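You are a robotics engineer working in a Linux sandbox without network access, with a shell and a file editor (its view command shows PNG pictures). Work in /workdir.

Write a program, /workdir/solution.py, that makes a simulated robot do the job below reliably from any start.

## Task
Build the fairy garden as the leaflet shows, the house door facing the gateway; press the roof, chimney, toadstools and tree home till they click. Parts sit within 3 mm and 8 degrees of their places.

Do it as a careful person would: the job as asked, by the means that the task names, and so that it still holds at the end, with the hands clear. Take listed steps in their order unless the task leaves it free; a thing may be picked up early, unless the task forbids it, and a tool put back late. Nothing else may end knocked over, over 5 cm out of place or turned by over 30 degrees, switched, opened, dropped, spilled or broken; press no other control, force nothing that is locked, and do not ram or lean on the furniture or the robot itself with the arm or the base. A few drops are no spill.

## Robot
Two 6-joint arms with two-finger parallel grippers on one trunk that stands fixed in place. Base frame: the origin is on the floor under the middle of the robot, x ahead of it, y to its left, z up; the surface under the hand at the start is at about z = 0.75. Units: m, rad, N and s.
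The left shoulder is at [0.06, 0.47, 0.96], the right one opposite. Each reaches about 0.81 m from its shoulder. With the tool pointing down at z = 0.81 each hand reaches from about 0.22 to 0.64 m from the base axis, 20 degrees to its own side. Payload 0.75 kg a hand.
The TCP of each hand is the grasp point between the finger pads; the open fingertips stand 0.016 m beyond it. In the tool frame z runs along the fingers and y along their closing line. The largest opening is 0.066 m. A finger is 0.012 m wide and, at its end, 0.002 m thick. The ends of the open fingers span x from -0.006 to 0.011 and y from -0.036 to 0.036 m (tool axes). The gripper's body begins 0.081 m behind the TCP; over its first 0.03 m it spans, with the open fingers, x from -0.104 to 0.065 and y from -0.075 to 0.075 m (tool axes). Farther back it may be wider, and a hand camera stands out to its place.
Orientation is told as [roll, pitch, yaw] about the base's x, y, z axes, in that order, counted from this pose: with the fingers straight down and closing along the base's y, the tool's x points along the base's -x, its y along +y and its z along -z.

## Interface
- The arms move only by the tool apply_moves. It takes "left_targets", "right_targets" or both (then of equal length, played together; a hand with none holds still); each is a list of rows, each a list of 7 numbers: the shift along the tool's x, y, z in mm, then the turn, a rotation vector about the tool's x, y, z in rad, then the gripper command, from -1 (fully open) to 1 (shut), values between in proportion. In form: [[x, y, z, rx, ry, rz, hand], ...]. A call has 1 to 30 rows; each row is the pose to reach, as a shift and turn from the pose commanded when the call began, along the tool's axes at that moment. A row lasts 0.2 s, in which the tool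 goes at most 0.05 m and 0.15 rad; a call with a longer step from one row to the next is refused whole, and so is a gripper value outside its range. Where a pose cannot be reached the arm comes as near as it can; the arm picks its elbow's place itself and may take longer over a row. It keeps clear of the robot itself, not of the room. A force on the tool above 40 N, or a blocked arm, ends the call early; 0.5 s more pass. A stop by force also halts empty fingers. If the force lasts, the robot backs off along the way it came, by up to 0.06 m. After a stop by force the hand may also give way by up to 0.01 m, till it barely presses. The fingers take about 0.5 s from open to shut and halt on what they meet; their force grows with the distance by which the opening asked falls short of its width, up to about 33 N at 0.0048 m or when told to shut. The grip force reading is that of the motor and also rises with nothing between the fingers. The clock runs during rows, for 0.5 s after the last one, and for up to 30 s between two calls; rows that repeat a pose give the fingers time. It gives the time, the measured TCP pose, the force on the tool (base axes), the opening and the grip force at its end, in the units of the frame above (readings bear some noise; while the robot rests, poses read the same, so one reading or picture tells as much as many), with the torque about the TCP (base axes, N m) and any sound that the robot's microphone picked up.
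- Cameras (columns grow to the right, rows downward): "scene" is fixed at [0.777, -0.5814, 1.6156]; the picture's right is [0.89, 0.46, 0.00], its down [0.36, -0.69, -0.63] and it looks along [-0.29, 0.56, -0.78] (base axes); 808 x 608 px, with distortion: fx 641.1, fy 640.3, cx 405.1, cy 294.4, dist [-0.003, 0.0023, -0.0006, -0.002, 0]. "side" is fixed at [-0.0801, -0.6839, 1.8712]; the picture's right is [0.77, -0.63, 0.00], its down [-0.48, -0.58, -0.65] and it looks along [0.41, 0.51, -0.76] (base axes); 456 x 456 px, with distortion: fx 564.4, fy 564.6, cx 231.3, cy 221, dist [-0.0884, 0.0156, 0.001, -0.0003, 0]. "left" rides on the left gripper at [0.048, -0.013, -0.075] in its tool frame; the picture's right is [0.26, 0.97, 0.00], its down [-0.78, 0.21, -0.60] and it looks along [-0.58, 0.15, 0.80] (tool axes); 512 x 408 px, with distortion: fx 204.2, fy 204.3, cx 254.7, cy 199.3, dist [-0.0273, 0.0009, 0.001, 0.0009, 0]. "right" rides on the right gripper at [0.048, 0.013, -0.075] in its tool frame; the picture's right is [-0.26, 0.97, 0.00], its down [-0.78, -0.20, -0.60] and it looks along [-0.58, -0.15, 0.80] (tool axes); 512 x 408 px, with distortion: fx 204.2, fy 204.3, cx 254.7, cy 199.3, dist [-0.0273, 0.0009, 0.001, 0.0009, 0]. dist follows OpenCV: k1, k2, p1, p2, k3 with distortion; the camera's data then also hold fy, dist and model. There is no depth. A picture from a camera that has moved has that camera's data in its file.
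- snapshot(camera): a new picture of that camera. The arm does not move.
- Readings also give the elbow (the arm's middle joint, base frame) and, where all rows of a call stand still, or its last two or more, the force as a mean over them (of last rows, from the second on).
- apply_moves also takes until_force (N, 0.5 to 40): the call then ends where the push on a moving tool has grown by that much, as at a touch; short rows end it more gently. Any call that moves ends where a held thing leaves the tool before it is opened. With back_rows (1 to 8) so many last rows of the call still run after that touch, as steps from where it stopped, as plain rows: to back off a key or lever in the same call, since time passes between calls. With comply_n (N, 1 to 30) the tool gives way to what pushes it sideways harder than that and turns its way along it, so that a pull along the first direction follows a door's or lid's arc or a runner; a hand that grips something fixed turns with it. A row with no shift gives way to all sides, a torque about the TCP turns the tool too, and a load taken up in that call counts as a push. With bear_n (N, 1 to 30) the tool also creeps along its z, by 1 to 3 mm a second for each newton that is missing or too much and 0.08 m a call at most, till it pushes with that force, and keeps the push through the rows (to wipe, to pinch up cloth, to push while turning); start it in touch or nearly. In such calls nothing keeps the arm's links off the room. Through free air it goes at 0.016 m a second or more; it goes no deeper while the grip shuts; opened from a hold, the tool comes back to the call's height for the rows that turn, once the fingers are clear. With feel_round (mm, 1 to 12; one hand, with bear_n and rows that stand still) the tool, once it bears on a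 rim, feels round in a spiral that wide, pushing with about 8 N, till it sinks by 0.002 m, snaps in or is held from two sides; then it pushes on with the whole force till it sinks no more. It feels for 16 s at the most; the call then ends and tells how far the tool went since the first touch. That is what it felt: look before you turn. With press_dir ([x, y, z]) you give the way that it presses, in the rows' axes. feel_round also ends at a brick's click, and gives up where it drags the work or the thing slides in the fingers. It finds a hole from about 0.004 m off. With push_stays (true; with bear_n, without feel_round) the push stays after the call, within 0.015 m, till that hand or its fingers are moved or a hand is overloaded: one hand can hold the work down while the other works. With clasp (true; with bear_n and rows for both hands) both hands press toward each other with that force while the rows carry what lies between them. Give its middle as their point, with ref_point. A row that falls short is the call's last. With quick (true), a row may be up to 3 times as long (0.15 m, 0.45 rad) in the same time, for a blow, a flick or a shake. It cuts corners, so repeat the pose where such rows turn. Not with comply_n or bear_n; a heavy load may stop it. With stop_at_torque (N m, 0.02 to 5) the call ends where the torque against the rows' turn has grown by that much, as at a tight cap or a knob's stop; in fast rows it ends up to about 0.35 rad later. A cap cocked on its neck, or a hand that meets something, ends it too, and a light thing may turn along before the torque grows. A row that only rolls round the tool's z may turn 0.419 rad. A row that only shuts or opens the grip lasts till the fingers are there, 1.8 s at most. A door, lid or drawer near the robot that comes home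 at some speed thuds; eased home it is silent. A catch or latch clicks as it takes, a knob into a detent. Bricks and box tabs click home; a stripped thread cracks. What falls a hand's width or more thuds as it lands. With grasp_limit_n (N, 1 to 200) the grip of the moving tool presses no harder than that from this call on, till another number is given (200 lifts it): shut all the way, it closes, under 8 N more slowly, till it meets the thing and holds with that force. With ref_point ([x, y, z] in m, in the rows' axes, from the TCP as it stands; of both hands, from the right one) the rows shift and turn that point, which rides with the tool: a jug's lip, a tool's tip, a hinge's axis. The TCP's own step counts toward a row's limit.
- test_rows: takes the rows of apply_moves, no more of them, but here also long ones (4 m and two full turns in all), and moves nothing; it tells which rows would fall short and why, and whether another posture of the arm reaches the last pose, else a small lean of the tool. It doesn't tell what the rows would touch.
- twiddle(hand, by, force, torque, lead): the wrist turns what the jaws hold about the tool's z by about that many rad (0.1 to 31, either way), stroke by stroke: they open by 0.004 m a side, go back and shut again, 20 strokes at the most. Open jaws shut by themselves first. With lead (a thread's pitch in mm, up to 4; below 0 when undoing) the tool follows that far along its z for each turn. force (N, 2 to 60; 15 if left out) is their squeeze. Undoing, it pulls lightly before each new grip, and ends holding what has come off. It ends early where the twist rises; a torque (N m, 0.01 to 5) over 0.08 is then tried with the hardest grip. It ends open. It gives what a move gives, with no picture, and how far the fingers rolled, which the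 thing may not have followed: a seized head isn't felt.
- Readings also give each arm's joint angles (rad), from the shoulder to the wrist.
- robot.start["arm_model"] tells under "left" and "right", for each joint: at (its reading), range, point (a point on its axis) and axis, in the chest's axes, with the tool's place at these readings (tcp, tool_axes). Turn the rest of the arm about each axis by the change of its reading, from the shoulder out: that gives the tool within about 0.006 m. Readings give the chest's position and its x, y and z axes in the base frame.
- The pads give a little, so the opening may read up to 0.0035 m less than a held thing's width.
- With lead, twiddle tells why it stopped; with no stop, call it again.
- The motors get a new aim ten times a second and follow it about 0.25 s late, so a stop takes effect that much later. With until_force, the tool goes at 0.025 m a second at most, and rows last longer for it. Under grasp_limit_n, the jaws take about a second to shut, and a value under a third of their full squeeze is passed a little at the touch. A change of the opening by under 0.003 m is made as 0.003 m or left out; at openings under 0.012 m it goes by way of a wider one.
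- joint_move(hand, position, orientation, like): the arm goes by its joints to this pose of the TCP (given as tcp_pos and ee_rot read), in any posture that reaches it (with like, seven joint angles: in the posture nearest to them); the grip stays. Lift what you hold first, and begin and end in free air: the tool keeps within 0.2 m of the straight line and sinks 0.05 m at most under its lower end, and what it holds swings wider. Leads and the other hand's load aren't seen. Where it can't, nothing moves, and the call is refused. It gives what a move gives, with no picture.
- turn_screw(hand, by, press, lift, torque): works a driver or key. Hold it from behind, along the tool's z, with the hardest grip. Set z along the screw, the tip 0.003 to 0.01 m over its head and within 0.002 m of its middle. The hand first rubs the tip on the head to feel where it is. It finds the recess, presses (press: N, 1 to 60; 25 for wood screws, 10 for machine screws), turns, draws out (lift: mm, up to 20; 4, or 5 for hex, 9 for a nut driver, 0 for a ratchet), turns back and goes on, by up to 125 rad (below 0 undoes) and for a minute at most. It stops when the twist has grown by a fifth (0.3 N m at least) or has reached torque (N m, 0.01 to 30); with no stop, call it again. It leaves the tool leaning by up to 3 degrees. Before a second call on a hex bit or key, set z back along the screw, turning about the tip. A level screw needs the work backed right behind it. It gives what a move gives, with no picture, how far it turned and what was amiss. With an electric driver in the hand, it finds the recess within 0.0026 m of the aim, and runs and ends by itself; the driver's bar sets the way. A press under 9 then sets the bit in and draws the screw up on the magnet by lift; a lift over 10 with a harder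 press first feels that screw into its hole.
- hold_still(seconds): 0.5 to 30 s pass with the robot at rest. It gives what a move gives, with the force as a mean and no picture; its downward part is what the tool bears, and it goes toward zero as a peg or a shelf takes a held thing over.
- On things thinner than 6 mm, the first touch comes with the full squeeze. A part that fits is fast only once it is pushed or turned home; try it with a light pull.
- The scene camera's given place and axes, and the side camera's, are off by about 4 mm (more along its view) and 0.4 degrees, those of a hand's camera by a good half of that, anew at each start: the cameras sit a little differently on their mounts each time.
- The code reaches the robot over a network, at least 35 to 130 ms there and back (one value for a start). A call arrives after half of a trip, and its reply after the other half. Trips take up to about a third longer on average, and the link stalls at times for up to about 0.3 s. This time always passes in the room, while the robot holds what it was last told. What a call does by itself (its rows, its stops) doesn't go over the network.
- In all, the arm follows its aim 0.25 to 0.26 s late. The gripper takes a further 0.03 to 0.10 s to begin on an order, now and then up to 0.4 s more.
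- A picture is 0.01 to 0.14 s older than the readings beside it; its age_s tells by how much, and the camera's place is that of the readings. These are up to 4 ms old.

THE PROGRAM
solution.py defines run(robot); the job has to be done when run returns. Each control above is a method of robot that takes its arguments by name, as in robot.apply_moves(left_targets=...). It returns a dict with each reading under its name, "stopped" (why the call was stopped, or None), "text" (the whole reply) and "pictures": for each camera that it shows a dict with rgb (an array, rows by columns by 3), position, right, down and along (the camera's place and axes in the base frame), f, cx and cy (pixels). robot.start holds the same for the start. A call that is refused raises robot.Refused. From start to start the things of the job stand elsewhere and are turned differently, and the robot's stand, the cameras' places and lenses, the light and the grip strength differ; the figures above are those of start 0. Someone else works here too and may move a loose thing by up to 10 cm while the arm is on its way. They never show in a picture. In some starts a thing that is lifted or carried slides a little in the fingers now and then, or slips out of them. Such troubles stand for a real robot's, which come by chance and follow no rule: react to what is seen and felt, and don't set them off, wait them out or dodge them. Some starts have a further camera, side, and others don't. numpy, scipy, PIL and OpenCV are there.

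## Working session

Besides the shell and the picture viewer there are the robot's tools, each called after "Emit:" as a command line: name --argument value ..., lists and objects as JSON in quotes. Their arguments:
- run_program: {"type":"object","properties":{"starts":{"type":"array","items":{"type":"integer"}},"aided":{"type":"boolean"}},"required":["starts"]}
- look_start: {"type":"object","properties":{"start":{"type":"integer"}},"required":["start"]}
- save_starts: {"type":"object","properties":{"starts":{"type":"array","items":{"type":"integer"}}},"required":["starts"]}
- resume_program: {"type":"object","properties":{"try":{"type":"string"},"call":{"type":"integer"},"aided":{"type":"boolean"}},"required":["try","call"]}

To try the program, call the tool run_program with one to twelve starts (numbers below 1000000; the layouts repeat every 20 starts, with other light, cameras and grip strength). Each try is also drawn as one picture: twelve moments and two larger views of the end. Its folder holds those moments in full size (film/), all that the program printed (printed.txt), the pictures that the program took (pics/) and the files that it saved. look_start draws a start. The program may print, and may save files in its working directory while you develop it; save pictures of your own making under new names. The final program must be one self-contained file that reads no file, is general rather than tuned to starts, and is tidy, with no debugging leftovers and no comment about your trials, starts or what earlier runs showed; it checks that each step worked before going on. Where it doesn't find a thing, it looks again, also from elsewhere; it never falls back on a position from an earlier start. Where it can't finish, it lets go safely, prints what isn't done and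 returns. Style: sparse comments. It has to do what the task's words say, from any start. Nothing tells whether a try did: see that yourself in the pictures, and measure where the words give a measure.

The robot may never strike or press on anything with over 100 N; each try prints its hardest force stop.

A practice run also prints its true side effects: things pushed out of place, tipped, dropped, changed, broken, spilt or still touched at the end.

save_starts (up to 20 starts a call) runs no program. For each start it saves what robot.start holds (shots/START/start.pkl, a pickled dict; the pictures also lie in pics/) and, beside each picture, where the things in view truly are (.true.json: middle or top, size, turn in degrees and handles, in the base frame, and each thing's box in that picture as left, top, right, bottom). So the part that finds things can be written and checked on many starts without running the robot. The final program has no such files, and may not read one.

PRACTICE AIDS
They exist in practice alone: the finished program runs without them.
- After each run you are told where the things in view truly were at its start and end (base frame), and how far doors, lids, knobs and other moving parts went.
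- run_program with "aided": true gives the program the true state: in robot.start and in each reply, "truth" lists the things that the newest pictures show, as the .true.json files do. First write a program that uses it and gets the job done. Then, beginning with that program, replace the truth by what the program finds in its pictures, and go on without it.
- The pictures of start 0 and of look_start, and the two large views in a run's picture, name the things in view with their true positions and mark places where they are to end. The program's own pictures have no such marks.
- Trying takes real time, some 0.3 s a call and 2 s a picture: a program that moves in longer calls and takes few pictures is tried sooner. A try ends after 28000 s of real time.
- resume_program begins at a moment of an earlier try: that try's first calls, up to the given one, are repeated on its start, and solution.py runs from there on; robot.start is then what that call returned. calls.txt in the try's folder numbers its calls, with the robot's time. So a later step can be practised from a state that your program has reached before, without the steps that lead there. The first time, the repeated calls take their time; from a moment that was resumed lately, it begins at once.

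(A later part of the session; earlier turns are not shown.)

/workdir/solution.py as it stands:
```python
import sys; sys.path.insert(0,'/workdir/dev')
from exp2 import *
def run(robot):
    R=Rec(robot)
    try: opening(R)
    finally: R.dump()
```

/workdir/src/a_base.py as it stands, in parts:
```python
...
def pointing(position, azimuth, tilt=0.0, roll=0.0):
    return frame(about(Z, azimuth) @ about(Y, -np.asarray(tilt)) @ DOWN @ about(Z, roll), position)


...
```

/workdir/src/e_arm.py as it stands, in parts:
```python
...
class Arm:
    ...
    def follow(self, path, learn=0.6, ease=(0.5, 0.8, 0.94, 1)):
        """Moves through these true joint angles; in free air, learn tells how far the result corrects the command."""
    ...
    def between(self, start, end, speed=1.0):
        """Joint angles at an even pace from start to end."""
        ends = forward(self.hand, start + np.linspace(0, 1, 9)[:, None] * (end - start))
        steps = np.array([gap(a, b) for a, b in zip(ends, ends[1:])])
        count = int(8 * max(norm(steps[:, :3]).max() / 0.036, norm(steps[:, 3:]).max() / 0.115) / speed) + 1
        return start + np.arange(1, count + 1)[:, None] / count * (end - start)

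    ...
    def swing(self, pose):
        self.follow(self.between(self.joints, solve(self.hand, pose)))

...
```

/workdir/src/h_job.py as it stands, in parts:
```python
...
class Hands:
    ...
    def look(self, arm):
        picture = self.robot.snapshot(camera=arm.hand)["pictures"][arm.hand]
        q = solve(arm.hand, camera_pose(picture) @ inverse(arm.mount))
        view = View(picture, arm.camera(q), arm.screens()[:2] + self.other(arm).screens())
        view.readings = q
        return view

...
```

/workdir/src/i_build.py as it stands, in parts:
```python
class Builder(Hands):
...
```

```bash
cd /workdir && cat > dev/exp3.py <<'EOF'
from rec import *
SURVEY=[(0.38,0.36,0.92,-1.2,-0.4),(0.38,0.12,0.92,-0.8,-0.4),(0.38,0.2,0.98,0,-0.4),(0.5,0.2,0.92,0.8,-0.4),(0.5,0.36,0.92,0.4,-0.4),(0.56,0.44,0.92,0.4,-0.2),(0.62,0.2,0.92,0,0.4),(0.62,0.2,0.92,-0.8,0.4)]
def opening(R):
    B=Builder(R); arms=B.arms
    for a in arms.values(): a.follow(a.between(a.joints,PARKED[a.hand]))
    R.snapshot(camera='scene')
    for (h,a),side in zip(arms.items(),(1,-1)):
        for x,y,z,az,tilt in SURVEY:
            a.swing(pointing([x,y*side,z],az*side,tilt)); B.look(a)
        a.follow(a.between(a.joints,PARKED[h]))
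EOF
sed -i 's/exp2/exp3/' solution.py; cat solution.py
```

```text
import sys; sys.path.insert(0,'/workdir/dev')
from exp3 import *
def run(robot):
    R=Rec(robot)
    try: opening(R)
    finally: R.dump()
```

Emit:
run_program --starts '[40,41,42,43,44,45,46,47,48,49]' --aided true

```text
start 40: the program ran to its end; ended at 57 s after 37 calls; force stops 0; side effects: none; picture: runs/014_start40/film.png
truly, at the start (base frame, m): garden saucer middle [0.539, 0.013, 0.767], turned -94.0 degrees; pot house middle [0.506, -0.404, 0.777], turned -88.0 degrees; round stepping stone middle [0.436, -0.342, 0.758], turned 97.0 degrees; square stepping stone middle [0.556, -0.168, 0.758], turned -123.0 degrees; three-sided stepping stone middle [0.507, -0.161, 0.758], turned 79.0 degrees; little flower pot middle [0.708, -0.285, 0.769], turned 154.0 degrees; fence panel middle [0.422, 0.335, 0.78], turned -93.0 degrees; fence panel middle [0.467, 0.333, 0.78], turned -93.0 degrees; fence panel middle [0.512, 0.331, 0.78], turned -93.0 degrees; garden gateway middle [0.557, 0.329, 0.798], turned -93.0 degrees; house roof middle [0.426, -0.239, 0.768], turned 21.0 degrees; chimney middle [0.354, 0.378, 0.756], turned 162.0 degrees; tall stalk middle [0.626, 0.196, 0.757], turned 53.0 degrees; red toadstool cap middle [0.358, -0.066, 0.76], turned -125.0 degrees; short stalk middle [0.628, 0.397, 0.757], turned -4.0 degrees; orange toadstool cap middle [0.268, -0.263, 0.759], turned -140.0 degrees
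truly, at the end (base frame, m): garden saucer middle [0.539, 0.013, 0.767], turned -94.0 degrees; pot house middle [0.506, -0.404, 0.777], turned -88.0 degrees; round stepping stone middle [0.436, -0.342, 0.758], turned 97.0 degrees; square stepping stone middle [0.556, -0.168, 0.758], turned -123.0 degrees; three-sided stepping stone middle [0.507, -0.161, 0.758], turned 79.0 degrees; little flower pot middle [0.708, -0.285, 0.769], turned 154.0 degrees; fence panel middle [0.422, 0.335, 0.78], turned -93.0 degrees; fence panel middle [0.467, 0.333, 0.78], turned -93.0 degrees; fence panel middle [0.512, 0.331, 0.78], turned -93.0 degrees; garden gateway middle [0.557, 0.329, 0.798], turned -93.0 degrees; house roof middle [0.426, -0.239, 0.768], turned 21.0 degrees; chimney middle [0.354, 0.378, 0.756], turned 162.0 degrees; tall stalk middle [0.626, 0.196, 0.757], turned 53.0 degrees; red toadstool cap middle [0.358, -0.066, 0.76], turned -125.0 degrees; short stalk middle [0.628, 0.397, 0.757], turned -4.0 degrees; orange toadstool cap middle [0.268, -0.263, 0.759], turned -140.0 degrees

start 41: the program ran to its end; ended at 55 s after 37 calls; force stops 0; side effects: none; picture: runs/014_start41/film.png
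truly, at the start (base frame, m): garden saucer middle [0.366, 0.008, 0.767], turned 179.0 degrees; pot house middle [0.617, -0.259, 0.777], turned 76.0 degrees; round stepping stone middle [0.518, -0.163, 0.758], turned -68.0 degrees; square stepping stone middle [0.344, 0.173, 0.758], turned -131.0 degrees; three-sided stepping stone middle [0.325, -0.312, 0.758], turned -96.0 degrees; little flower pot middle [0.742, -0.253, 0.769], turned -139.0 degrees; fence panel middle [0.452, 0.365, 0.78], turned -92.0 degrees; fence panel middle [0.497, 0.363, 0.78], turned -92.0 degrees; fence panel middle [0.542, 0.362, 0.78], turned -92.0 degrees; garden gateway middle [0.587, 0.36, 0.798], turned -92.0 degrees; house roof middle [0.579, -0.055, 0.773], turned 65.0 degrees; chimney middle [0.506, 0.451, 0.756], turned 57.0 degrees; tall stalk middle [0.663, 0.282, 0.757], turned -15.0 degrees; red toadstool cap middle [0.414, -0.182, 0.76], turned 136.0 degrees; short stalk middle [0.371, 0.38, 0.757], turned -162.0 degrees; orange toadstool cap middle [0.656, -0.396, 0.759], turned 147.0 degrees
truly, at the end (base frame, m): garden saucer middle [0.366, 0.008, 0.767], turned 179.0 degrees; pot house middle [0.617, -0.259, 0.777], turned 76.0 degrees; round stepping stone middle [0.518, -0.163, 0.758], turned -68.0 degrees; square stepping stone middle [0.344, 0.173, 0.758], turned -131.0 degrees; three-sided stepping stone middle [0.325, -0.312, 0.758], turned -96.0 degrees; little flower pot middle [0.742, -0.253, 0.769], turned -139.0 degrees; fence panel middle [0.452, 0.365, 0.78], turned -92.0 degrees; fence panel middle [0.497, 0.363, 0.78], turned -92.0 degrees; fence panel middle [0.542, 0.362, 0.78], turned -92.0 degrees; garden gateway middle [0.587, 0.36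, 0.798], turned -92.0 degrees; house roof middle [0.579, -0.055, 0.773], turned 65.0 degrees; chimney middle [0.506, 0.451, 0.756], turned 57.0 degrees; tall stalk middle [0.663, 0.282, 0.757], turned -15.0 degrees; red toadstool cap middle [0.414, -0.182, 0.76], turned 136.0 degrees; short stalk middle [0.371, 0.38, 0.757], turned -162.0 degrees; orange toadstool cap middle [0.656, -0.396, 0.759], turned 147.0 degrees

start 42: the program ran to its end; ended at 55 s after 37 calls; force stops 0; side effects: none; picture: runs/014_start42/film.png
truly, at the start (base frame, m): garden saucer middle [0.545, 0.04, 0.767], turned -90.0 degrees; pot house middle [0.39, -0.376, 0.777], turned 60.0 degrees; round stepping stone middle [0.403, -0.165, 0.758], turned -168.0 degrees; square stepping stone middle [0.471, -0.336, 0.758], turned -114.0 degrees; three-sided stepping stone middle [0.374, -0.112, 0.758], turned 67.0 degrees; little flower pot middle [0.632, -0.289, 0.769], turned -145.0 degrees; fence panel middle [0.45, 0.34, 0.78], turned -90.0 degrees; fence panel middle [0.495, 0.34, 0.78], turned -90.0 degrees; fence panel middle [0.54, 0.34, 0.78], turned -90.0 degrees; garden gateway middle [0.585, 0.34, 0.798], turned -90.0 degrees; house roof middle [0.613, -0.146, 0.771], turned 2.0 degrees; chimney middle [0.638, 0.206, 0.756], turned -124.0 degrees; tall stalk middle [0.379, 0.17, 0.757], turned 103.0 degrees; red toadstool cap middle [0.435, -0.239, 0.76], turned -95.0 degrees; short stalk middle [0.592, 0.416, 0.757], turned 179.0 degrees; orange toadstool cap middle [0.492, -0.217, 0.759], turned 163.0 degrees
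truly, at the end (base frame, m): garden saucer middle [0.545, 0.04, 0.767], turned -90.0 degrees; pot house middle [0.39, -0.376, 0.777], turned 60.0 degrees; round stepping stone middle [0.403, -0.165, 0.758], turned -168.0 degrees; square stepping stone middle [0.471, -0.336, 0.758], turned -114.0 degrees; three-sided stepping stone middle [0.374, -0.112, 0.758], turned 67.0 degrees; little flower pot middle [0.632, -0.289, 0.769], turned -145.0 degrees; fence panel middle [0.45, 0.34, 0.78], turned -90.0 degrees; fence panel middle [0.495, 0.34, 0.78], turned -90.0 degrees; fence panel middle [0.54, 0.34, 0.78], turned -90.0 degrees; garden gateway middle [0.585, 0.34, 0.798], turned -90.0 degrees; house roof middle [0.613, -0.146, 0.771], turned 2.0 degrees; chimney middle [0.638, 0.206, 0.756], turned -124.0 degrees; tall stalk middle [0.379, 0.17, 0.757], turned 103.0 degrees; red toadstool cap middle [0.435, -0.239, 0.76], turned -95.0 degrees; short stalk middle [0.592, 0.416, 0.757], turned 179.0 degrees; orange toadstool cap middle [0.492, -0.217, 0.759], turned 163.0 degrees

start 43: the program ran to its end; ended at 56 s after 37 calls; force stops 0; side effects: none; picture: runs/014_start43/film.png
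truly, at the start (base frame, m): garden saucer middle [0.422, 0.027, 0.767], turned 179.0 degrees; pot house middle [0.635, -0.353, 0.777], turned -107.0 degrees; round stepping stone middle [0.451, -0.4, 0.758], turned -108.0 degrees; square stepping stone middle [0.692, -0.265, 0.758], turned -166.0 degrees; three-sided stepping stone middle [0.582, -0.115, 0.758], turned -72.0 degrees; little flower pot middle [0.422, -0.145, 0.769], turned -88.0 degrees; fence panel middle [0.443, 0.366, 0.78], turned -92.0 degrees; fence panel middle [0.488, 0.364, 0.78], turned -92.0 degrees; fence panel middle [0.533, 0.363, 0.78], turned -92.0 degrees; garden gateway middle [0.578, 0.362, 0.798], turned -92.0 degrees; house roof middle [0.451, -0.262, 0.768], turned -73.0 degrees; chimney middle [0.384, 0.378, 0.756], turned -92.0 degrees; tall stalk middle [0.685, 0.312, 0.757], turned -143.0 degrees; red toadstool cap middle [0.334, -0.158, 0.76], turned 133.0 degrees; short stalk middle [0.646, 0.059, 0.757], turned 121.0 degrees; orange toadstool cap middle [0.336, -0.234, 0.759], turned 90.0 degrees
truly, at the end (base frame, m): garden saucer middle [0.422, 0.027, 0.767], turned 179.0 degrees; pot house middle [0.635, -0.353, 0.777], turned -107.0 degrees; round stepping stone middle [0.451, -0.4, 0.758], turned -108.0 degrees; square stepping stone middle [0.692, -0.265, 0.758], turned -166.0 degrees; three-sided stepping stone middle [0.582, -0.115, 0.758], turned -72.0 degrees; little flower pot middle [0.422, -0.145, 0.769], turned -88.0 degrees; fence panel middle [0.443, 0.366, 0.78], turned -92.0 degrees; fence panel middle [0.488, 0.364, 0.78], turned -92.0 degrees; fence panel middle [0.533, 0.363, 0.78], turned -92.0 degrees; garden gateway middle [0.578,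 0.362, 0.798], turned -92.0 degrees; house roof middle [0.451, -0.262, 0.768], turned -73.0 degrees; chimney middle [0.384, 0.378, 0.756], turned -92.0 degrees; tall stalk middle [0.685, 0.312, 0.757], turned -143.0 degrees; red toadstool cap middle [0.334, -0.158, 0.76], turned 133.0 degrees; short stalk middle [0.646, 0.059, 0.757], turned 121.0 degrees; orange toadstool cap middle [0.336, -0.234, 0.759], turned 90.0 degrees

start 44: the program ran to its end; ended at 57 s after 37 calls; force stops 0; side effects: none; picture: runs/014_start44/film.png
truly, at the start (base frame, m): garden saucer middle [0.578, 0.046, 0.767], turned -91.0 degrees; pot house middle [0.592, -0.295, 0.777], turned 40.0 degrees; round stepping stone middle [0.481, -0.398, 0.758], turned -4.0 degrees; square stepping stone middle [0.58, -0.384, 0.758], turned -108.0 degrees; three-sided stepping stone middle [0.414, -0.181, 0.758], turned 111.0 degrees; little flower pot middle [0.543, -0.143, 0.769], turned 106.0 degrees; fence panel middle [0.368, 0.349, 0.78], turned -96.0 degrees; fence panel middle [0.413, 0.344, 0.78], turned -96.0 degrees; fence panel middle [0.458, 0.339, 0.78], turned -96.0 degrees; garden gateway middle [0.502, 0.335, 0.798], turned -96.0 degrees; house roof middle [0.359, -0.05, 0.768], turned 178.0 degrees; chimney middle [0.367, 0.091, 0.756], turned 105.0 degrees; tall stalk middle [0.7, 0.31, 0.757], turned -26.0 degrees; red toadstool cap middle [0.313, -0.197, 0.76], turned -154.0 degrees; short stalk middle [0.34, 0.419, 0.757], turned 99.0 degrees; orange toadstool cap middle [0.469, -0.19, 0.759], turned 37.0 degrees
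truly, at the end (base frame, m): garden saucer middle [0.578, 0.046, 0.767], turned -91.0 degrees; pot house middle [0.592, -0.295, 0.777], turned 40.0 degrees; round stepping stone middle [0.481, -0.398, 0.758], turned -4.0 degrees; square stepping stone middle [0.58, -0.384, 0.758], turned -108.0 degrees; three-sided stepping stone middle [0.414, -0.181, 0.758], turned 111.0 degrees; little flower pot middle [0.543, -0.143, 0.769], turned 106.0 degrees; fence panel middle [0.368, 0.349, 0.78], turned -96.0 degrees; fence panel middle [0.413, 0.344, 0.78], turned -96.0 degrees; fence panel middle [0.458, 0.339, 0.78], turned -96.0 degrees; garden gateway middle [0.502, 0.335, 0.798], turned -96.0 degrees; house roof middle [0.359, -0.05, 0.768], turned 178.0 degrees; chimney middle [0.367, 0.091, 0.756], turned 105.0 degrees; tall stalk middle [0.7, 0.31, 0.757], turned -26.0 degrees; red toadstool cap middle [0.313, -0.197, 0.76], turned -154.0 degrees; short stalk middle [0.34, 0.419, 0.757], turned 99.0 degrees; orange toadstool cap middle [0.469, -0.19, 0.759], turned 37.0 degrees

start 45: the program ran to its end; ended at 55 s after 37 calls; force stops 0; side effects: none; picture: runs/014_start45/film.png
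truly, at the start (base frame, m): garden saucer middle [0.545, 0.09, 0.767], turned -90.0 degrees; pot house middle [0.715, -0.307, 0.777], turned -48.0 degrees; round stepping stone middle [0.383, -0.226, 0.758], turned -165.0 degrees; square stepping stone middle [0.492, -0.107, 0.758], turned -6.0 degrees; three-sided stepping stone middle [0.512, -0.238, 0.758], turned 20.0 degrees; little flower pot middle [0.584, -0.175, 0.769], turned -87.0 degrees; fence panel middle [0.424, 0.398, 0.78], turned -79.0 degrees; fence panel middle [0.468, 0.407, 0.78], turned -79.0 degrees; fence panel middle [0.513, 0.415, 0.78], turned -79.0 degrees; garden gateway middle [0.557, 0.423, 0.798], turned -79.0 degrees; house roof middle [0.662, -0.2, 0.768], turned -161.0 degrees; chimney middle [0.392, 0.459, 0.757], turned 124.0 degrees; tall stalk middle [0.368, 0.023, 0.757], turned 55.0 degrees; red toadstool cap middle [0.554, -0.103, 0.76], turned -68.0 degrees; short stalk middle [0.486, 0.242, 0.757], turned 146.0 degrees; orange toadstool cap middle [0.423, -0.131, 0.759], turned -52.0 degrees
truly, at the end (base frame, m): garden saucer middle [0.545, 0.09, 0.767], turned -90.0 degrees; pot house middle [0.715, -0.307, 0.777], turned -48.0 degrees; round stepping stone middle [0.383, -0.226, 0.758], turned -165.0 degrees; square stepping stone middle [0.492, -0.107, 0.758], turned -6.0 degrees; three-sided stepping stone middle [0.512, -0.238, 0.758], turned 20.0 degrees; little flower pot middle [0.584, -0.175, 0.769], turned -87.0 degrees; fence panel middle [0.424, 0.398, 0.78], turned -79.0 degrees; fence panel middle [0.468, 0.407, 0.78], turned -79.0 degrees; fence panel middle [0.513, 0.415, 0.78], turned -79.0 degrees; garden gateway middle [0.557, 0.423, 0.798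], turned -79.0 degrees; house roof middle [0.662, -0.2, 0.768], turned -161.0 degrees; chimney middle [0.392, 0.459, 0.757], turned 124.0 degrees; tall stalk middle [0.368, 0.023, 0.757], turned 55.0 degrees; red toadstool cap middle [0.554, -0.103, 0.76], turned -68.0 degrees; short stalk middle [0.486, 0.242, 0.757], turned 146.0 degrees; orange toadstool cap middle [0.423, -0.131, 0.759], turned -52.0 degrees

start 46: the program ran to its end; ended at 57 s after 37 calls; force stops 0; side effects: none; picture: runs/014_start46/film.png
truly, at the start (base frame, m): garden saucer middle [0.541, 0.053, 0.767], turned -92.0 degrees; pot house middle [0.621, -0.237, 0.777], turned -85.0 degrees; round stepping stone middle [0.735, -0.29, 0.758], turned 21.0 degrees; square stepping stone middle [0.426, -0.228, 0.758], turned 105.0 degrees; three-sided stepping stone middle [0.397, -0.137, 0.758], turned -64.0 degrees; little flower pot middle [0.334, -0.068, 0.769], turned -14.0 degrees; fence panel middle [0.392, 0.347, 0.78], turned -88.0 degrees; fence panel middle [0.437, 0.348, 0.78], turned -88.0 degrees; fence panel middle [0.482, 0.35, 0.78], turned -88.0 degrees; garden gateway middle [0.527, 0.351, 0.798], turned -88.0 degrees; house roof middle [0.648, -0.131, 0.773], turned 135.0 degrees; chimney middle [0.691, 0.277, 0.756], turned -68.0 degrees; tall stalk middle [0.5, 0.435, 0.757], turned -34.0 degrees; red toadstool cap middle [0.411, -0.321, 0.76], turned 135.0 degrees; short stalk middle [0.345, 0.084, 0.757], turned -33.0 degrees; orange toadstool cap middle [0.515, -0.26, 0.759], turned 77.0 degrees
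truly, at the end (base frame, m): garden saucer middle [0.541, 0.053, 0.767], turned -92.0 degrees; pot house middle [0.621, -0.237, 0.777], turned -85.0 degrees; round stepping stone middle [0.735, -0.29, 0.758], turned 21.0 degrees; square stepping stone middle [0.426, -0.228, 0.758], turned 105.0 degrees; three-sided stepping stone middle [0.397, -0.137, 0.758], turned -64.0 degrees; little flower pot middle [0.334, -0.068, 0.769], turned -14.0 degrees; fence panel middle [0.392, 0.347, 0.78], turned -88.0 degrees; fence panel middle [0.437, 0.348, 0.78], turned -88.0 degrees; fence panel middle [0.482, 0.35, 0.78], turned -88.0 degrees; garden gateway middle [0.527, 0.351, 0.798], turned -88.0 degrees; house roof middle [0.648, -0.131, 0.773], turned 135.0 degrees; chimney middle [0.691, 0.277, 0.756], turned -68.0 degrees; tall stalk middle [0.5, 0.435, 0.757], turned -34.0 degrees; red toadstool cap middle [0.411, -0.321, 0.76], turned 135.0 degrees; short stalk middle [0.345, 0.084, 0.757], turned -33.0 degrees; orange toadstool cap middle [0.515, -0.26, 0.759], turned 77.0 degrees

start 47: the program ran to its end; ended at 55 s after 37 calls; force stops 0; side effects: none; picture: runs/014_start47/film.png
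truly, at the start (base frame, m): garden saucer middle [0.556, 0.056, 0.767], turned -91.0 degrees; pot house middle [0.73, -0.238, 0.777], turned -10.0 degrees; round stepping stone middle [0.343, -0.174, 0.758], turned -155.0 degrees; square stepping stone middle [0.427, -0.115, 0.758], turned -125.0 degrees; three-sided stepping stone middle [0.341, -0.024, 0.758], turned -78.0 degrees; little flower pot middle [0.273, -0.043, 0.769], turned 77.0 degrees; fence panel middle [0.468, 0.336, 0.78], turned -93.0 degrees; fence panel middle [0.513, 0.334, 0.78], turned -93.0 degrees; fence panel middle [0.558, 0.331, 0.78], turned -93.0 degrees; garden gateway middle [0.603, 0.329, 0.798], turned -93.0 degrees; house roof middle [0.537, -0.226, 0.777], turned -60.0 degrees; chimney middle [0.469, 0.433, 0.756], turned 54.0 degrees; tall stalk middle [0.343, 0.144, 0.757], turned -73.0 degrees; red toadstool cap middle [0.338, -0.297, 0.76], turned -15.0 degrees; short stalk middle [0.376, 0.25, 0.757], turned -174.0 degrees; orange toadstool cap middle [0.641, -0.282, 0.759], turned 38.0 degrees
truly, at the end (base frame, m): garden saucer middle [0.556, 0.056, 0.767], turned -91.0 degrees; pot house middle [0.73, -0.238, 0.777], turned -10.0 degrees; round stepping stone middle [0.343, -0.174, 0.758], turned -155.0 degrees; square stepping stone middle [0.427, -0.115, 0.758], turned -125.0 degrees; three-sided stepping stone middle [0.341, -0.024, 0.758], turned -78.0 degrees; little flower pot middle [0.273, -0.043, 0.769], turned 77.0 degrees; fence panel middle [0.468, 0.336, 0.78], turned -93.0 degrees; fence panel middle [0.513, 0.334, 0.78], turned -93.0 degrees; fence panel middle [0.558, 0.331, 0.78], turned -93.0 degrees; garden gateway middle [0.603, 0.329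, 0.798], turned -93.0 degrees; house roof middle [0.537, -0.226, 0.777], turned -60.0 degrees; chimney middle [0.469, 0.433, 0.756], turned 54.0 degrees; tall stalk middle [0.343, 0.144, 0.757], turned -73.0 degrees; red toadstool cap middle [0.338, -0.297, 0.76], turned -15.0 degrees; short stalk middle [0.376, 0.25, 0.757], turned -174.0 degrees; orange toadstool cap middle [0.641, -0.282, 0.759], turned 38.0 degrees

start 48: the program ran to its end; ended at 57 s after 37 calls; force stops 0; side effects: none; picture: runs/014_start48/film.png
truly, at the start (base frame, m): garden saucer middle [0.545, 0.09, 0.767], turned -90.0 degrees; pot house middle [0.567, -0.245, 0.777], turned 136.0 degrees; round stepping stone middle [0.353, -0.082, 0.758], turned -157.0 degrees; square stepping stone middle [0.463, -0.314, 0.758], turned -70.0 degrees; three-sided stepping stone middle [0.451, -0.104, 0.758], turned 13.0 degrees; little flower pot middle [0.344, -0.156, 0.769], turned -83.0 degrees; fence panel middle [0.49, 0.39, 0.78], turned -93.0 degrees; fence panel middle [0.535, 0.388, 0.78], turned -93.0 degrees; fence panel middle [0.58, 0.385, 0.78], turned -93.0 degrees; garden gateway middle [0.625, 0.383, 0.798], turned -93.0 degrees; house roof middle [0.545, -0.116, 0.768], turned -101.0 degrees; chimney middle [0.397, 0.086, 0.756], turned 112.0 degrees; tall stalk middle [0.394, 0.154, 0.757], turned -41.0 degrees; red toadstool cap middle [0.433, -0.242, 0.76], turned 40.0 degrees; short stalk middle [0.424, 0.253, 0.757], turned 2.0 degrees; orange toadstool cap middle [0.679, -0.301, 0.759], turned -139.0 degrees
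truly, at the end (base frame, m): garden saucer middle [0.545, 0.09, 0.767], turned -90.0 degrees; pot house middle [0.567, -0.245, 0.777], turned 136.0 degrees; round stepping stone middle [0.353, -0.082, 0.758], turned -157.0 degrees; square stepping stone middle [0.463, -0.314, 0.758], turned -70.0 degrees; three-sided stepping stone middle [0.451, -0.104, 0.758], turned 13.0 degrees; little flower pot middle [0.344, -0.156, 0.769], turned -83.0 degrees; fence panel middle [0.49, 0.39, 0.78], turned -93.0 degrees; fence panel middle [0.535, 0.388, 0.78], turned -93.0 degrees; fence panel middle [0.58, 0.385, 0.78], turned -93.0 degrees; garden gateway middle [0.625, 0.383, 0.798], turned -93.0 degrees; house roof middle [0.545, -0.116, 0.768], turned -101.0 degrees; chimney middle [0.397, 0.086, 0.756], turned 112.0 degrees; tall stalk middle [0.394, 0.154, 0.757], turned -41.0 degrees; red toadstool cap middle [0.433, -0.242, 0.76], turned 40.0 degrees; short stalk middle [0.424, 0.253, 0.757], turned 2.0 degrees; orange toadstool cap middle [0.679, -0.301, 0.759], turned -139.0 degrees

start 49: the program ran to its end; ended at 55 s after 37 calls; force stops 0; side effects: none; picture: runs/014_start49/film.png
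truly, at the start (base frame, m): garden saucer middle [0.555, 0.026, 0.767], turned -90.0 degrees; pot house middle [0.475, -0.407, 0.777], turned 87.0 degrees; round stepping stone middle [0.267, -0.169, 0.758], turned -149.0 degrees; square stepping stone middle [0.562, -0.258, 0.758], turned -145.0 degrees; three-sided stepping stone middle [0.345, -0.067, 0.758], turned 52.0 degrees; little flower pot middle [0.509, -0.313, 0.769], turned 21.0 degrees; fence panel middle [0.439, 0.357, 0.78], turned -93.0 degrees; fence panel middle [0.484, 0.354, 0.78], turned -93.0 degrees; fence panel middle [0.529, 0.352, 0.78], turned -93.0 degrees; garden gateway middle [0.574, 0.35, 0.798], turned -93.0 degrees; house roof middle [0.658, -0.161, 0.772], turned 85.0 degrees; chimney middle [0.365, 0.284, 0.756], turned -109.0 degrees; tall stalk middle [0.45, 0.412, 0.757], turned 77.0 degrees; red toadstool cap middle [0.477, -0.145, 0.76], turned -120.0 degrees; short stalk middle [0.607, 0.205, 0.757], turned 140.0 degrees; orange toadstool cap middle [0.383, 0.054, 0.759], turned -55.0 degrees
truly, at the end (base frame, m): garden saucer middle [0.555, 0.026, 0.767], turned -90.0 degrees; pot house middle [0.475, -0.407, 0.777], turned 87.0 degrees; round stepping stone middle [0.267, -0.169, 0.758], turned -149.0 degrees; square stepping stone middle [0.562, -0.258, 0.758], turned -145.0 degrees; three-sided stepping stone middle [0.345, -0.067, 0.758], turned 52.0 degrees; little flower pot middle [0.509, -0.313, 0.769], turned 21.0 degrees; fence panel middle [0.439, 0.357, 0.78], turned -93.0 degrees; fence panel middle [0.484, 0.354, 0.78], turned -93.0 degrees; fence panel middle [0.529, 0.352, 0.78], turned -93.0 degrees; garden gateway middle [0.574, 0.35, 0.798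], turned -93.0 degrees; house roof middle [0.658, -0.161, 0.772], turned 85.0 degrees; chimney middle [0.365, 0.284, 0.756], turned -109.0 degrees; tall stalk middle [0.45, 0.412, 0.757], turned 77.0 degrees; red toadstool cap middle [0.477, -0.145, 0.76], turned -120.0 degrees; short stalk middle [0.607, 0.205, 0.757], turned 140.0 degrees; orange toadstool cap middle [0.383, 0.054, 0.759], turned -55.0 degrees
```

Emit:
run_program --starts '[50,51,52,53,54,55,56,57,58,59]' --aided true

```text
start 50: the program ran to its end; ended at 57 s after 37 calls; force stops 0; side effects: none; picture: runs/015_start50/film.png
truly, at the start (base frame, m): garden saucer middle [0.564, 0.023, 0.767], turned -93.0 degrees; pot house middle [0.635, -0.303, 0.777], turned 112.0 degrees; round stepping stone middle [0.288, -0.291, 0.758], turned -33.0 degrees; square stepping stone middle [0.291, -0.103, 0.758], turned -109.0 degrees; three-sided stepping stone middle [0.292, -0.036, 0.758], turned -74.0 degrees; little flower pot middle [0.435, -0.152, 0.769], turned 19.0 degrees; fence panel middle [0.45, 0.34, 0.78], turned -90.0 degrees; fence panel middle [0.495, 0.34, 0.78], turned -90.0 degrees; fence panel middle [0.54, 0.34, 0.78], turned -90.0 degrees; garden gateway middle [0.585, 0.34, 0.798], turned -90.0 degrees; house roof middle [0.554, -0.211, 0.768], turned -95.0 degrees; chimney middle [0.578, 0.445, 0.756], turned 171.0 degrees; tall stalk middle [0.345, 0.046, 0.757], turned 38.0 degrees; red toadstool cap middle [0.379, -0.241, 0.76], turned -179.0 degrees; short stalk middle [0.391, 0.354, 0.757], turned 27.0 degrees; orange toadstool cap middle [0.371, -0.05, 0.759], turned -6.0 degrees
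truly, at the end (base frame, m): garden saucer middle [0.564, 0.023, 0.767], turned -93.0 degrees; pot house middle [0.635, -0.303, 0.777], turned 112.0 degrees; round stepping stone middle [0.288, -0.291, 0.758], turned -33.0 degrees; square stepping stone middle [0.291, -0.103, 0.758], turned -109.0 degrees; three-sided stepping stone middle [0.292, -0.036, 0.758], turned -74.0 degrees; little flower pot middle [0.435, -0.152, 0.769], turned 19.0 degrees; fence panel middle [0.45, 0.34, 0.78], turned -90.0 degrees; fence panel middle [0.495, 0.34, 0.78], turned -90.0 degrees; fence panel middle [0.54, 0.34, 0.78], turned -90.0 degrees; garden gateway middle [0.585, 0.34, 0.798], turned -90.0 degrees; house roof middle [0.554, -0.211, 0.768], turned -95.0 degrees; chimney middle [0.578, 0.445, 0.756], turned 171.0 degrees; tall stalk middle [0.345, 0.046, 0.757], turned 38.0 degrees; red toadstool cap middle [0.379, -0.241, 0.76], turned -179.0 degrees; short stalk middle [0.391, 0.354, 0.757], turned 27.0 degrees; orange toadstool cap middle [0.371, -0.05, 0.759], turned -6.0 degrees

start 51: the program ran to its end; ended at 59 s after 37 calls; force stops 0; side effects: none; picture: runs/015_start51/film.png
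truly, at the start (base frame, m): garden saucer middle [0.578, 0.073, 0.767], turned -91.0 degrees; pot house middle [0.711, -0.194, 0.777], turned -171.0 degrees; round stepping stone middle [0.476, -0.379, 0.758], turned 25.0 degrees; square stepping stone middle [0.537, -0.259, 0.758], turned -145.0 degrees; three-sided stepping stone middle [0.36, -0.175, 0.758], turned -69.0 degrees; little flower pot middle [0.426, -0.102, 0.769], turned 86.0 degrees; fence panel middle [0.498, 0.42, 0.78], turned -94.0 degrees; fence panel middle [0.543, 0.417, 0.78], turned -94.0 degrees; fence panel middle [0.588, 0.414, 0.78], turned -94.0 degrees; garden gateway middle [0.633, 0.411, 0.798], turned -94.0 degrees; house roof middle [0.692, -0.305, 0.768], turned -45.0 degrees; chimney middle [0.509, 0.232, 0.756], turned -109.0 degrees; tall stalk middle [0.396, 0.317, 0.757], turned -31.0 degrees; red toadstool cap middle [0.485, -0.116, 0.76], turned -176.0 degrees; short stalk middle [0.398, 0.164, 0.757], turned 32.0 degrees; orange toadstool cap middle [0.59, -0.14, 0.759], turned -34.0 degrees
truly, at the end (base frame, m): garden saucer middle [0.578, 0.073, 0.767], turned -91.0 degrees; pot house middle [0.711, -0.194, 0.777], turned -171.0 degrees; round stepping stone middle [0.476, -0.379, 0.758], turned 25.0 degrees; square stepping stone middle [0.537, -0.259, 0.758], turned -145.0 degrees; three-sided stepping stone middle [0.36, -0.175, 0.758], turned -69.0 degrees; little flower pot middle [0.426, -0.102, 0.769], turned 86.0 degrees; fence panel middle [0.498, 0.42, 0.78], turned -94.0 degrees; fence panel middle [0.543, 0.417, 0.78], turned -94.0 degrees; fence panel middle [0.588, 0.414, 0.78], turned -94.0 degrees; garden gateway middle [0.633, 0.411,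 0.798], turned -94.0 degrees; house roof middle [0.692, -0.305, 0.768], turned -45.0 degrees; chimney middle [0.509, 0.232, 0.756], turned -109.0 degrees; tall stalk middle [0.396, 0.317, 0.757], turned -31.0 degrees; red toadstool cap middle [0.485, -0.116, 0.76], turned -176.0 degrees; short stalk middle [0.398, 0.164, 0.757], turned 32.0 degrees; orange toadstool cap middle [0.59, -0.14, 0.759], turned -34.0 degrees

start 52: the program ran to its end; ended at 55 s after 37 calls; force stops 0; side effects: none; picture: runs/015_start52/film.png
truly, at the start (base frame, m): garden saucer middle [0.55, 0.023, 0.767], turned -88.0 degrees; pot house middle [0.501, -0.2, 0.777], turned -68.0 degrees; round stepping stone middle [0.579, -0.191, 0.758], turned 133.0 degrees; square stepping stone middle [0.362, 0.133, 0.758], turned -141.0 degrees; three-sided stepping stone middle [0.356, -0.226, 0.758], turned 153.0 degrees; little flower pot middle [0.473, -0.399, 0.769], turned 37.0 degrees; fence panel middle [0.424, 0.387, 0.78], turned -100.0 degrees; fence panel middle [0.468, 0.38, 0.78], turned -100.0 degrees; fence panel middle [0.512, 0.372, 0.78], turned -100.0 degrees; garden gateway middle [0.557, 0.364, 0.798], turned -100.0 degrees; house roof middle [0.639, -0.287, 0.768], turned -109.0 degrees; chimney middle [0.379, 0.188, 0.756], turned 180.0 degrees; tall stalk middle [0.623, 0.425, 0.757], turned 109.0 degrees; red toadstool cap middle [0.319, -0.006, 0.76], turned 135.0 degrees; short stalk middle [0.559, 0.208, 0.757], turned -97.0 degrees; orange toadstool cap middle [0.518, -0.317, 0.759], turned -130.0 degrees
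truly, at the end (base frame, m): garden saucer middle [0.55, 0.023, 0.767], turned -88.0 degrees; pot house middle [0.501, -0.2, 0.777], turned -68.0 degrees; round stepping stone middle [0.579, -0.191, 0.758], turned 133.0 degrees; square stepping stone middle [0.362, 0.133, 0.758], turned -141.0 degrees; three-sided stepping stone middle [0.356, -0.226, 0.758], turned 153.0 degrees; little flower pot middle [0.473, -0.399, 0.769], turned 37.0 degrees; fence panel middle [0.424, 0.387, 0.78], turned -100.0 degrees; fence panel middle [0.468, 0.38, 0.78], turned -100.0 degrees; fence panel middle [0.512, 0.372, 0.78], turned -100.0 degrees; garden gateway middle [0.557, 0.364, 0.798], turned -100.0 degrees; house roof middle [0.639, -0.287, 0.768], turned -109.0 degrees; chimney middle [0.379, 0.188, 0.756], turned 180.0 degrees; tall stalk middle [0.623, 0.425, 0.757], turned 109.0 degrees; red toadstool cap middle [0.319, -0.006, 0.76], turned 135.0 degrees; short stalk middle [0.559, 0.208, 0.757], turned -97.0 degrees; orange toadstool cap middle [0.518, -0.317, 0.759], turned -130.0 degrees

start 53: the program ran to its end; ended at 57 s after 37 calls; force stops 0; side effects: none; picture: runs/015_start53/film.png
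truly, at the start (base frame, m): garden saucer middle [0.553, 0.147, 0.767], turned -91.0 degrees; pot house middle [0.314, 0.059, 0.777], turned -17.0 degrees; round stepping stone middle [0.678, -0.274, 0.758], turned 84.0 degrees; square stepping stone middle [0.505, -0.017, 0.758], turned -14.0 degrees; three-sided stepping stone middle [0.393, 0.044, 0.758], turned -87.0 degrees; little flower pot middle [0.429, -0.057, 0.769], turned -151.0 degrees; fence panel middle [0.466, 0.422, 0.78], turned -89.0 degrees; fence panel middle [0.511, 0.422, 0.78], turned -89.0 degrees; fence panel middle [0.556, 0.423, 0.78], turned -89.0 degrees; garden gateway middle [0.601, 0.424, 0.798], turned -89.0 degrees; house roof middle [0.628, -0.189, 0.768], turned 62.0 degrees; chimney middle [0.372, 0.241, 0.756], turned 103.0 degrees; tall stalk middle [0.358, 0.284, 0.757], turned -105.0 degrees; red toadstool cap middle [0.446, -0.199, 0.76], turned 81.0 degrees; short stalk middle [0.394, 0.484, 0.757], turned -123.0 degrees; orange toadstool cap middle [0.289, -0.093, 0.759], turned 96.0 degrees
truly, at the end (base frame, m): garden saucer middle [0.553, 0.147, 0.767], turned -91.0 degrees; pot house middle [0.314, 0.059, 0.777], turned -17.0 degrees; round stepping stone middle [0.678, -0.274, 0.758], turned 84.0 degrees; square stepping stone middle [0.505, -0.017, 0.758], turned -14.0 degrees; three-sided stepping stone middle [0.393, 0.044, 0.758], turned -87.0 degrees; little flower pot middle [0.429, -0.057, 0.769], turned -151.0 degrees; fence panel middle [0.466, 0.422, 0.78], turned -89.0 degrees; fence panel middle [0.511, 0.422, 0.78], turned -89.0 degrees; fence panel middle [0.556, 0.423, 0.78], turned -89.0 degrees; garden gateway middle [0.601, 0.424,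 0.798], turned -89.0 degrees; house roof middle [0.628, -0.189, 0.768], turned 62.0 degrees; chimney middle [0.372, 0.241, 0.756], turned 103.0 degrees; tall stalk middle [0.358, 0.284, 0.757], turned -105.0 degrees; red toadstool cap middle [0.446, -0.199, 0.76], turned 81.0 degrees; short stalk middle [0.394, 0.484, 0.757], turned -123.0 degrees; orange toadstool cap middle [0.289, -0.093, 0.759], turned 96.0 degrees

start 54: the program ran to its end; ended at 56 s after 37 calls; force stops 0; side effects: none; picture: runs/015_start54/film.png
truly, at the start (base frame, m): garden saucer middle [0.545, 0.04, 0.767], turned -90.0 degrees; pot house middle [0.355, -0.259, 0.777], turned -101.0 degrees; round stepping stone middle [0.388, -0.007, 0.758], turned 14.0 degrees; square stepping stone middle [0.348, -0.051, 0.758], turned -168.0 degrees; three-sided stepping stone middle [0.312, -0.137, 0.758], turned 86.0 degrees; little flower pot middle [0.626, -0.265, 0.769], turned 13.0 degrees; fence panel middle [0.45, 0.34, 0.78], turned -90.0 degrees; fence panel middle [0.495, 0.34, 0.78], turned -90.0 degrees; fence panel middle [0.54, 0.34, 0.78], turned -90.0 degrees; garden gateway middle [0.585, 0.34, 0.798], turned -90.0 degrees; house roof middle [0.718, -0.214, 0.768], turned 29.0 degrees; chimney middle [0.392, 0.229, 0.756], turned 98.0 degrees; tall stalk middle [0.493, 0.2, 0.757], turned 25.0 degrees; red toadstool cap middle [0.53, -0.435, 0.76], turned 86.0 degrees; short stalk middle [0.469, 0.417, 0.757], turned 108.0 degrees; orange toadstool cap middle [0.57, -0.156, 0.759], turned 95.0 degrees
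truly, at the end (base frame, m): garden saucer middle [0.545, 0.04, 0.767], turned -90.0 degrees; pot house middle [0.355, -0.259, 0.777], turned -101.0 degrees; round stepping stone middle [0.388, -0.007, 0.758], turned 14.0 degrees; square stepping stone middle [0.348, -0.051, 0.758], turned -168.0 degrees; three-sided stepping stone middle [0.312, -0.137, 0.758], turned 86.0 degrees; little flower pot middle [0.626, -0.265, 0.769], turned 13.0 degrees; fence panel middle [0.45, 0.34, 0.78], turned -90.0 degrees; fence panel middle [0.495, 0.34, 0.78], turned -90.0 degrees; fence panel middle [0.54, 0.34, 0.78], turned -90.0 degrees; garden gateway middle [0.585, 0.34, 0.798], turned -90.0 degrees; house roof middle [0.718, -0.214, 0.768], turned 29.0 degrees; chimney middle [0.392, 0.229, 0.756], turned 98.0 degrees; tall stalk middle [0.493, 0.2, 0.757], turned 25.0 degrees; red toadstool cap middle [0.53, -0.435, 0.76], turned 86.0 degrees; short stalk middle [0.469, 0.417, 0.757], turned 108.0 degrees; orange toadstool cap middle [0.57, -0.156, 0.759], turned 95.0 degrees

start 55: the program ran to its end; ended at 56 s after 37 calls; force stops 0; side effects: none; picture: runs/015_start55/film.png
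truly, at the start (base frame, m): garden saucer middle [0.545, 0.04, 0.767], turned -90.0 degrees; pot house middle [0.735, -0.254, 0.777], turned 81.0 degrees; round stepping stone middle [0.485, -0.361, 0.758], turned -107.0 degrees; square stepping stone middle [0.317, -0.206, 0.758], turned 37.0 degrees; three-sided stepping stone middle [0.554, -0.148, 0.758], turned -75.0 degrees; little flower pot middle [0.395, -0.206, 0.769], turned -145.0 degrees; fence panel middle [0.45, 0.34, 0.78], turned -90.0 degrees; fence panel middle [0.495, 0.34, 0.78], turned -90.0 degrees; fence panel middle [0.54, 0.34, 0.78], turned -90.0 degrees; garden gateway middle [0.585, 0.34, 0.798], turned -90.0 degrees; house roof middle [0.286, -0.068, 0.768], turned -65.0 degrees; chimney middle [0.696, 0.266, 0.756], turned -34.0 degrees; tall stalk middle [0.493, 0.19, 0.757], turned -161.0 degrees; red toadstool cap middle [0.593, -0.322, 0.76], turned -75.0 degrees; short stalk middle [0.46, 0.405, 0.757], turned 150.0 degrees; orange toadstool cap middle [0.518, -0.279, 0.759], turned 58.0 degrees
truly, at the end (base frame, m): garden saucer middle [0.545, 0.04, 0.767], turned -90.0 degrees; pot house middle [0.735, -0.254, 0.777], turned 81.0 degrees; round stepping stone middle [0.485, -0.361, 0.758], turned -107.0 degrees; square stepping stone middle [0.317, -0.206, 0.758], turned 37.0 degrees; three-sided stepping stone middle [0.554, -0.148, 0.758], turned -75.0 degrees; little flower pot middle [0.395, -0.206, 0.769], turned -145.0 degrees; fence panel middle [0.45, 0.34, 0.78], turned -90.0 degrees; fence panel middle [0.495, 0.34, 0.78], turned -90.0 degrees; fence panel middle [0.54, 0.34, 0.78], turned -90.0 degrees; garden gateway middle [0.585, 0.34, 0.798], turned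 -90.0 degrees; house roof middle [0.286, -0.068, 0.768], turned -65.0 degrees; chimney middle [0.696, 0.266, 0.756], turned -34.0 degrees; tall stalk middle [0.493, 0.19, 0.757], turned -161.0 degrees; red toadstool cap middle [0.593, -0.322, 0.76], turned -75.0 degrees; short stalk middle [0.46, 0.405, 0.757], turned 150.0 degrees; orange toadstool cap middle [0.518, -0.279, 0.759], turned 58.0 degrees

start 56: the program ran to its end; ended at 58 s after 37 calls; force stops 0; side effects: none; picture: runs/015_start56/film.png
truly, at the start (base frame, m): garden saucer middle [0.594, 0.067, 0.767], turned -88.0 degrees; pot house middle [0.33, -0.045, 0.777], turned 112.0 degrees; round stepping stone middle [0.632, -0.156, 0.758], turned -131.0 degrees; square stepping stone middle [0.465, -0.118, 0.758], turned -6.0 degrees; three-sided stepping stone middle [0.627, -0.219, 0.758], turned -166.0 degrees; little flower pot middle [0.762, -0.222, 0.769], turned 93.0 degrees; fence panel middle [0.379, 0.401, 0.78], turned -109.0 degrees; fence panel middle [0.422, 0.386, 0.78], turned -109.0 degrees; fence panel middle [0.464, 0.372, 0.78], turned -109.0 degrees; garden gateway middle [0.507, 0.357, 0.798], turned -109.0 degrees; house roof middle [0.54, -0.121, 0.768], turned -112.0 degrees; chimney middle [0.414, 0.015, 0.756], turned 114.0 degrees; tall stalk middle [0.407, 0.058, 0.757], turned 131.0 degrees; red toadstool cap middle [0.401, -0.295, 0.76], turned 62.0 degrees; short stalk middle [0.412, 0.183, 0.757], turned 34.0 degrees; orange toadstool cap middle [0.653, -0.304, 0.759], turned 178.0 degrees
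truly, at the end (base frame, m): garden saucer middle [0.594, 0.067, 0.767], turned -88.0 degrees; pot house middle [0.33, -0.045, 0.777], turned 112.0 degrees; round stepping stone middle [0.632, -0.156, 0.758], turned -131.0 degrees; square stepping stone middle [0.465, -0.118, 0.758], turned -6.0 degrees; three-sided stepping stone middle [0.627, -0.219, 0.758], turned -166.0 degrees; little flower pot middle [0.762, -0.222, 0.769], turned 93.0 degrees; fence panel middle [0.379, 0.401, 0.78], turned -109.0 degrees; fence panel middle [0.422, 0.386, 0.78], turned -109.0 degrees; fence panel middle [0.464, 0.372, 0.78], turned -109.0 degrees; garden gateway middle [0.507, 0.357, 0.798], turned -109.0 degrees; house roof middle [0.54, -0.121, 0.768], turned -112.0 degrees; tall stalk middle [0.407, 0.058, 0.757], turned 131.0 degrees; red toadstool cap middle [0.401, -0.295, 0.76], turned 62.0 degrees; short stalk middle [0.412, 0.183, 0.757], turned 34.0 degrees; orange toadstool cap middle [0.653, -0.304, 0.759], turned 178.0 degrees; blossom tree middle [0.517, 0.43, 0.763], turned 103.0 degrees

start 57: the program ran to its end; ended at 56 s after 37 calls; force stops 0; side effects: none; picture: runs/015_start57/film.png
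truly, at the start (base frame, m): garden saucer middle [0.514, 0.035, 0.767], turned 179.0 degrees; pot house middle [0.568, -0.349, 0.777], turned 99.0 degrees; round stepping stone middle [0.556, -0.165, 0.758], turned -118.0 degrees; square stepping stone middle [0.461, -0.23, 0.758], turned 153.0 degrees; three-sided stepping stone middle [0.3, -0.007, 0.758], turned 101.0 degrees; little flower pot middle [0.4, -0.341, 0.769], turned 139.0 degrees; fence panel middle [0.45, 0.34, 0.78], turned -90.0 degrees; fence panel middle [0.495, 0.34, 0.78], turned -90.0 degrees; fence panel middle [0.54, 0.34, 0.78], turned -90.0 degrees; garden gateway middle [0.585, 0.34, 0.798], turned -90.0 degrees; house roof middle [0.713, -0.328, 0.768], turned -76.0 degrees; chimney middle [0.672, 0.272, 0.756], turned 81.0 degrees; tall stalk middle [0.476, 0.396, 0.757], turned -171.0 degrees; red toadstool cap middle [0.287, -0.088, 0.76], turned -118.0 degrees; short stalk middle [0.604, 0.205, 0.757], turned 78.0 degrees; orange toadstool cap middle [0.396, -0.17, 0.759], turned -89.0 degrees
truly, at the end (base frame, m): garden saucer middle [0.514, 0.035, 0.767], turned 179.0 degrees; pot house middle [0.568, -0.349, 0.777], turned 99.0 degrees; round stepping stone middle [0.556, -0.165, 0.758], turned -118.0 degrees; square stepping stone middle [0.461, -0.23, 0.758], turned 153.0 degrees; three-sided stepping stone middle [0.3, -0.007, 0.758], turned 101.0 degrees; little flower pot middle [0.4, -0.341, 0.769], turned 139.0 degrees; fence panel middle [0.45, 0.34, 0.78], turned -90.0 degrees; fence panel middle [0.495, 0.34, 0.78], turned -90.0 degrees; fence panel middle [0.54, 0.34, 0.78], turned -90.0 degrees; garden gateway middle [0.585, 0.34, 0.798], turned -90.0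 degrees; house roof middle [0.713, -0.328, 0.768], turned -76.0 degrees; chimney middle [0.672, 0.272, 0.756], turned 81.0 degrees; tall stalk middle [0.476, 0.396, 0.757], turned -171.0 degrees; red toadstool cap middle [0.287, -0.088, 0.76], turned -118.0 degrees; short stalk middle [0.604, 0.205, 0.757], turned 78.0 degrees; orange toadstool cap middle [0.396, -0.17, 0.759], turned -89.0 degrees

start 58: the program ran to its end; ended at 57 s after 37 calls; force stops 0; side effects: none; picture: runs/015_start58/film.png
truly, at the start (base frame, m): garden saucer middle [0.537, 0.062, 0.767], turned -90.0 degrees; pot house middle [0.553, -0.261, 0.777], turned 55.0 degrees; round stepping stone middle [0.309, -0.311, 0.758], turned 6.0 degrees; square stepping stone middle [0.317, 0.031, 0.758], turned -111.0 degrees; three-sided stepping stone middle [0.356, -0.075, 0.758], turned -82.0 degrees; little flower pot middle [0.556, -0.387, 0.769], turned -36.0 degrees; fence panel middle [0.437, 0.422, 0.78], turned -113.0 degrees; fence panel middle [0.478, 0.404, 0.78], turned -113.0 degrees; fence panel middle [0.52, 0.386, 0.78], turned -113.0 degrees; garden gateway middle [0.561, 0.369, 0.798], turned -113.0 degrees; house roof middle [0.667, -0.154, 0.77], turned -93.0 degrees; chimney middle [0.632, 0.322, 0.756], turned -95.0 degrees; tall stalk middle [0.374, 0.175, 0.757], turned -111.0 degrees; red toadstool cap middle [0.408, -0.148, 0.76], turned -18.0 degrees; short stalk middle [0.703, 0.272, 0.757], turned -70.0 degrees; orange toadstool cap middle [0.525, -0.121, 0.759], turned 134.0 degrees
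truly, at the end (base frame, m): garden saucer middle [0.537, 0.062, 0.767], turned -90.0 degrees; pot house middle [0.553, -0.261, 0.777], turned 55.0 degrees; round stepping stone middle [0.309, -0.311, 0.758], turned 6.0 degrees; square stepping stone middle [0.317, 0.031, 0.758], turned -111.0 degrees; three-sided stepping stone middle [0.356, -0.075, 0.758], turned -82.0 degrees; little flower pot middle [0.556, -0.387, 0.769], turned -36.0 degrees; fence panel middle [0.437, 0.422, 0.78], turned -113.0 degrees; fence panel middle [0.478, 0.404, 0.78], turned -113.0 degrees; fence panel middle [0.52, 0.386, 0.78], turned -113.0 degrees; garden gateway middle [0.561, 0.369, 0.798], turned -113.0 degrees; house roof middle [0.667, -0.154, 0.77], turned -93.0 degrees; chimney middle [0.632, 0.322, 0.756], turned -95.0 degrees; tall stalk middle [0.374, 0.175, 0.757], turned -111.0 degrees; red toadstool cap middle [0.408, -0.148, 0.76], turned -18.0 degrees; short stalk middle [0.703, 0.272, 0.757], turned -70.0 degrees; orange toadstool cap middle [0.525, -0.121, 0.759], turned 134.0 degrees

start 59: the program ran to its end; ended at 59 s after 37 calls; force stops 0; side effects: none; picture: runs/015_start59/film.png
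truly, at the start (base frame, m): garden saucer middle [0.545, 0.09, 0.767], turned -90.0 degrees; pot house middle [0.287, -0.289, 0.777], turned -25.0 degrees; round stepping stone middle [0.639, -0.179, 0.758], turned 17.0 degrees; square stepping stone middle [0.576, -0.174, 0.758], turned 131.0 degrees; three-sided stepping stone middle [0.393, -0.086, 0.758], turned 45.0 degrees; little flower pot middle [0.563, -0.228, 0.769], turned 116.0 degrees; fence panel middle [0.43, 0.434, 0.78], turned -88.0 degrees; fence panel middle [0.475, 0.436, 0.78], turned -88.0 degrees; fence panel middle [0.52, 0.437, 0.78], turned -88.0 degrees; garden gateway middle [0.565, 0.439, 0.798], turned -88.0 degrees; house roof middle [0.46, -0.15, 0.768], turned -8.0 degrees; chimney middle [0.704, 0.176, 0.756], turned -13.0 degrees; tall stalk middle [0.364, 0.109, 0.757], turned 148.0 degrees; red toadstool cap middle [0.287, 0.002, 0.76], turned -11.0 degrees; short stalk middle [0.375, 0.018, 0.757], turned -47.0 degrees; orange toadstool cap middle [0.464, -0.077, 0.759], turned -147.0 degrees
truly, at the end (base frame, m): garden saucer middle [0.545, 0.09, 0.767], turned -90.0 degrees; pot house middle [0.287, -0.289, 0.777], turned -25.0 degrees; round stepping stone middle [0.639, -0.179, 0.758], turned 17.0 degrees; square stepping stone middle [0.576, -0.174, 0.758], turned 131.0 degrees; three-sided stepping stone middle [0.393, -0.086, 0.758], turned 45.0 degrees; little flower pot middle [0.563, -0.228, 0.769], turned 116.0 degrees; fence panel middle [0.43, 0.434, 0.78], turned -88.0 degrees; fence panel middle [0.475, 0.436, 0.78], turned -88.0 degrees; fence panel middle [0.52, 0.437, 0.78], turned -88.0 degrees; garden gateway middle [0.565, 0.439, 0.798],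 turned -88.0 degrees; house roof middle [0.46, -0.15, 0.768], turned -8.0 degrees; chimney middle [0.704, 0.176, 0.756], turned -13.0 degrees; tall stalk middle [0.364, 0.109, 0.757], turned 148.0 degrees; red toadstool cap middle [0.287, 0.002, 0.76], turned -11.0 degrees; short stalk middle [0.375, 0.018, 0.757], turned -47.0 degrees; orange toadstool cap middle [0.464, -0.077, 0.759], turned -147.0 degrees
```

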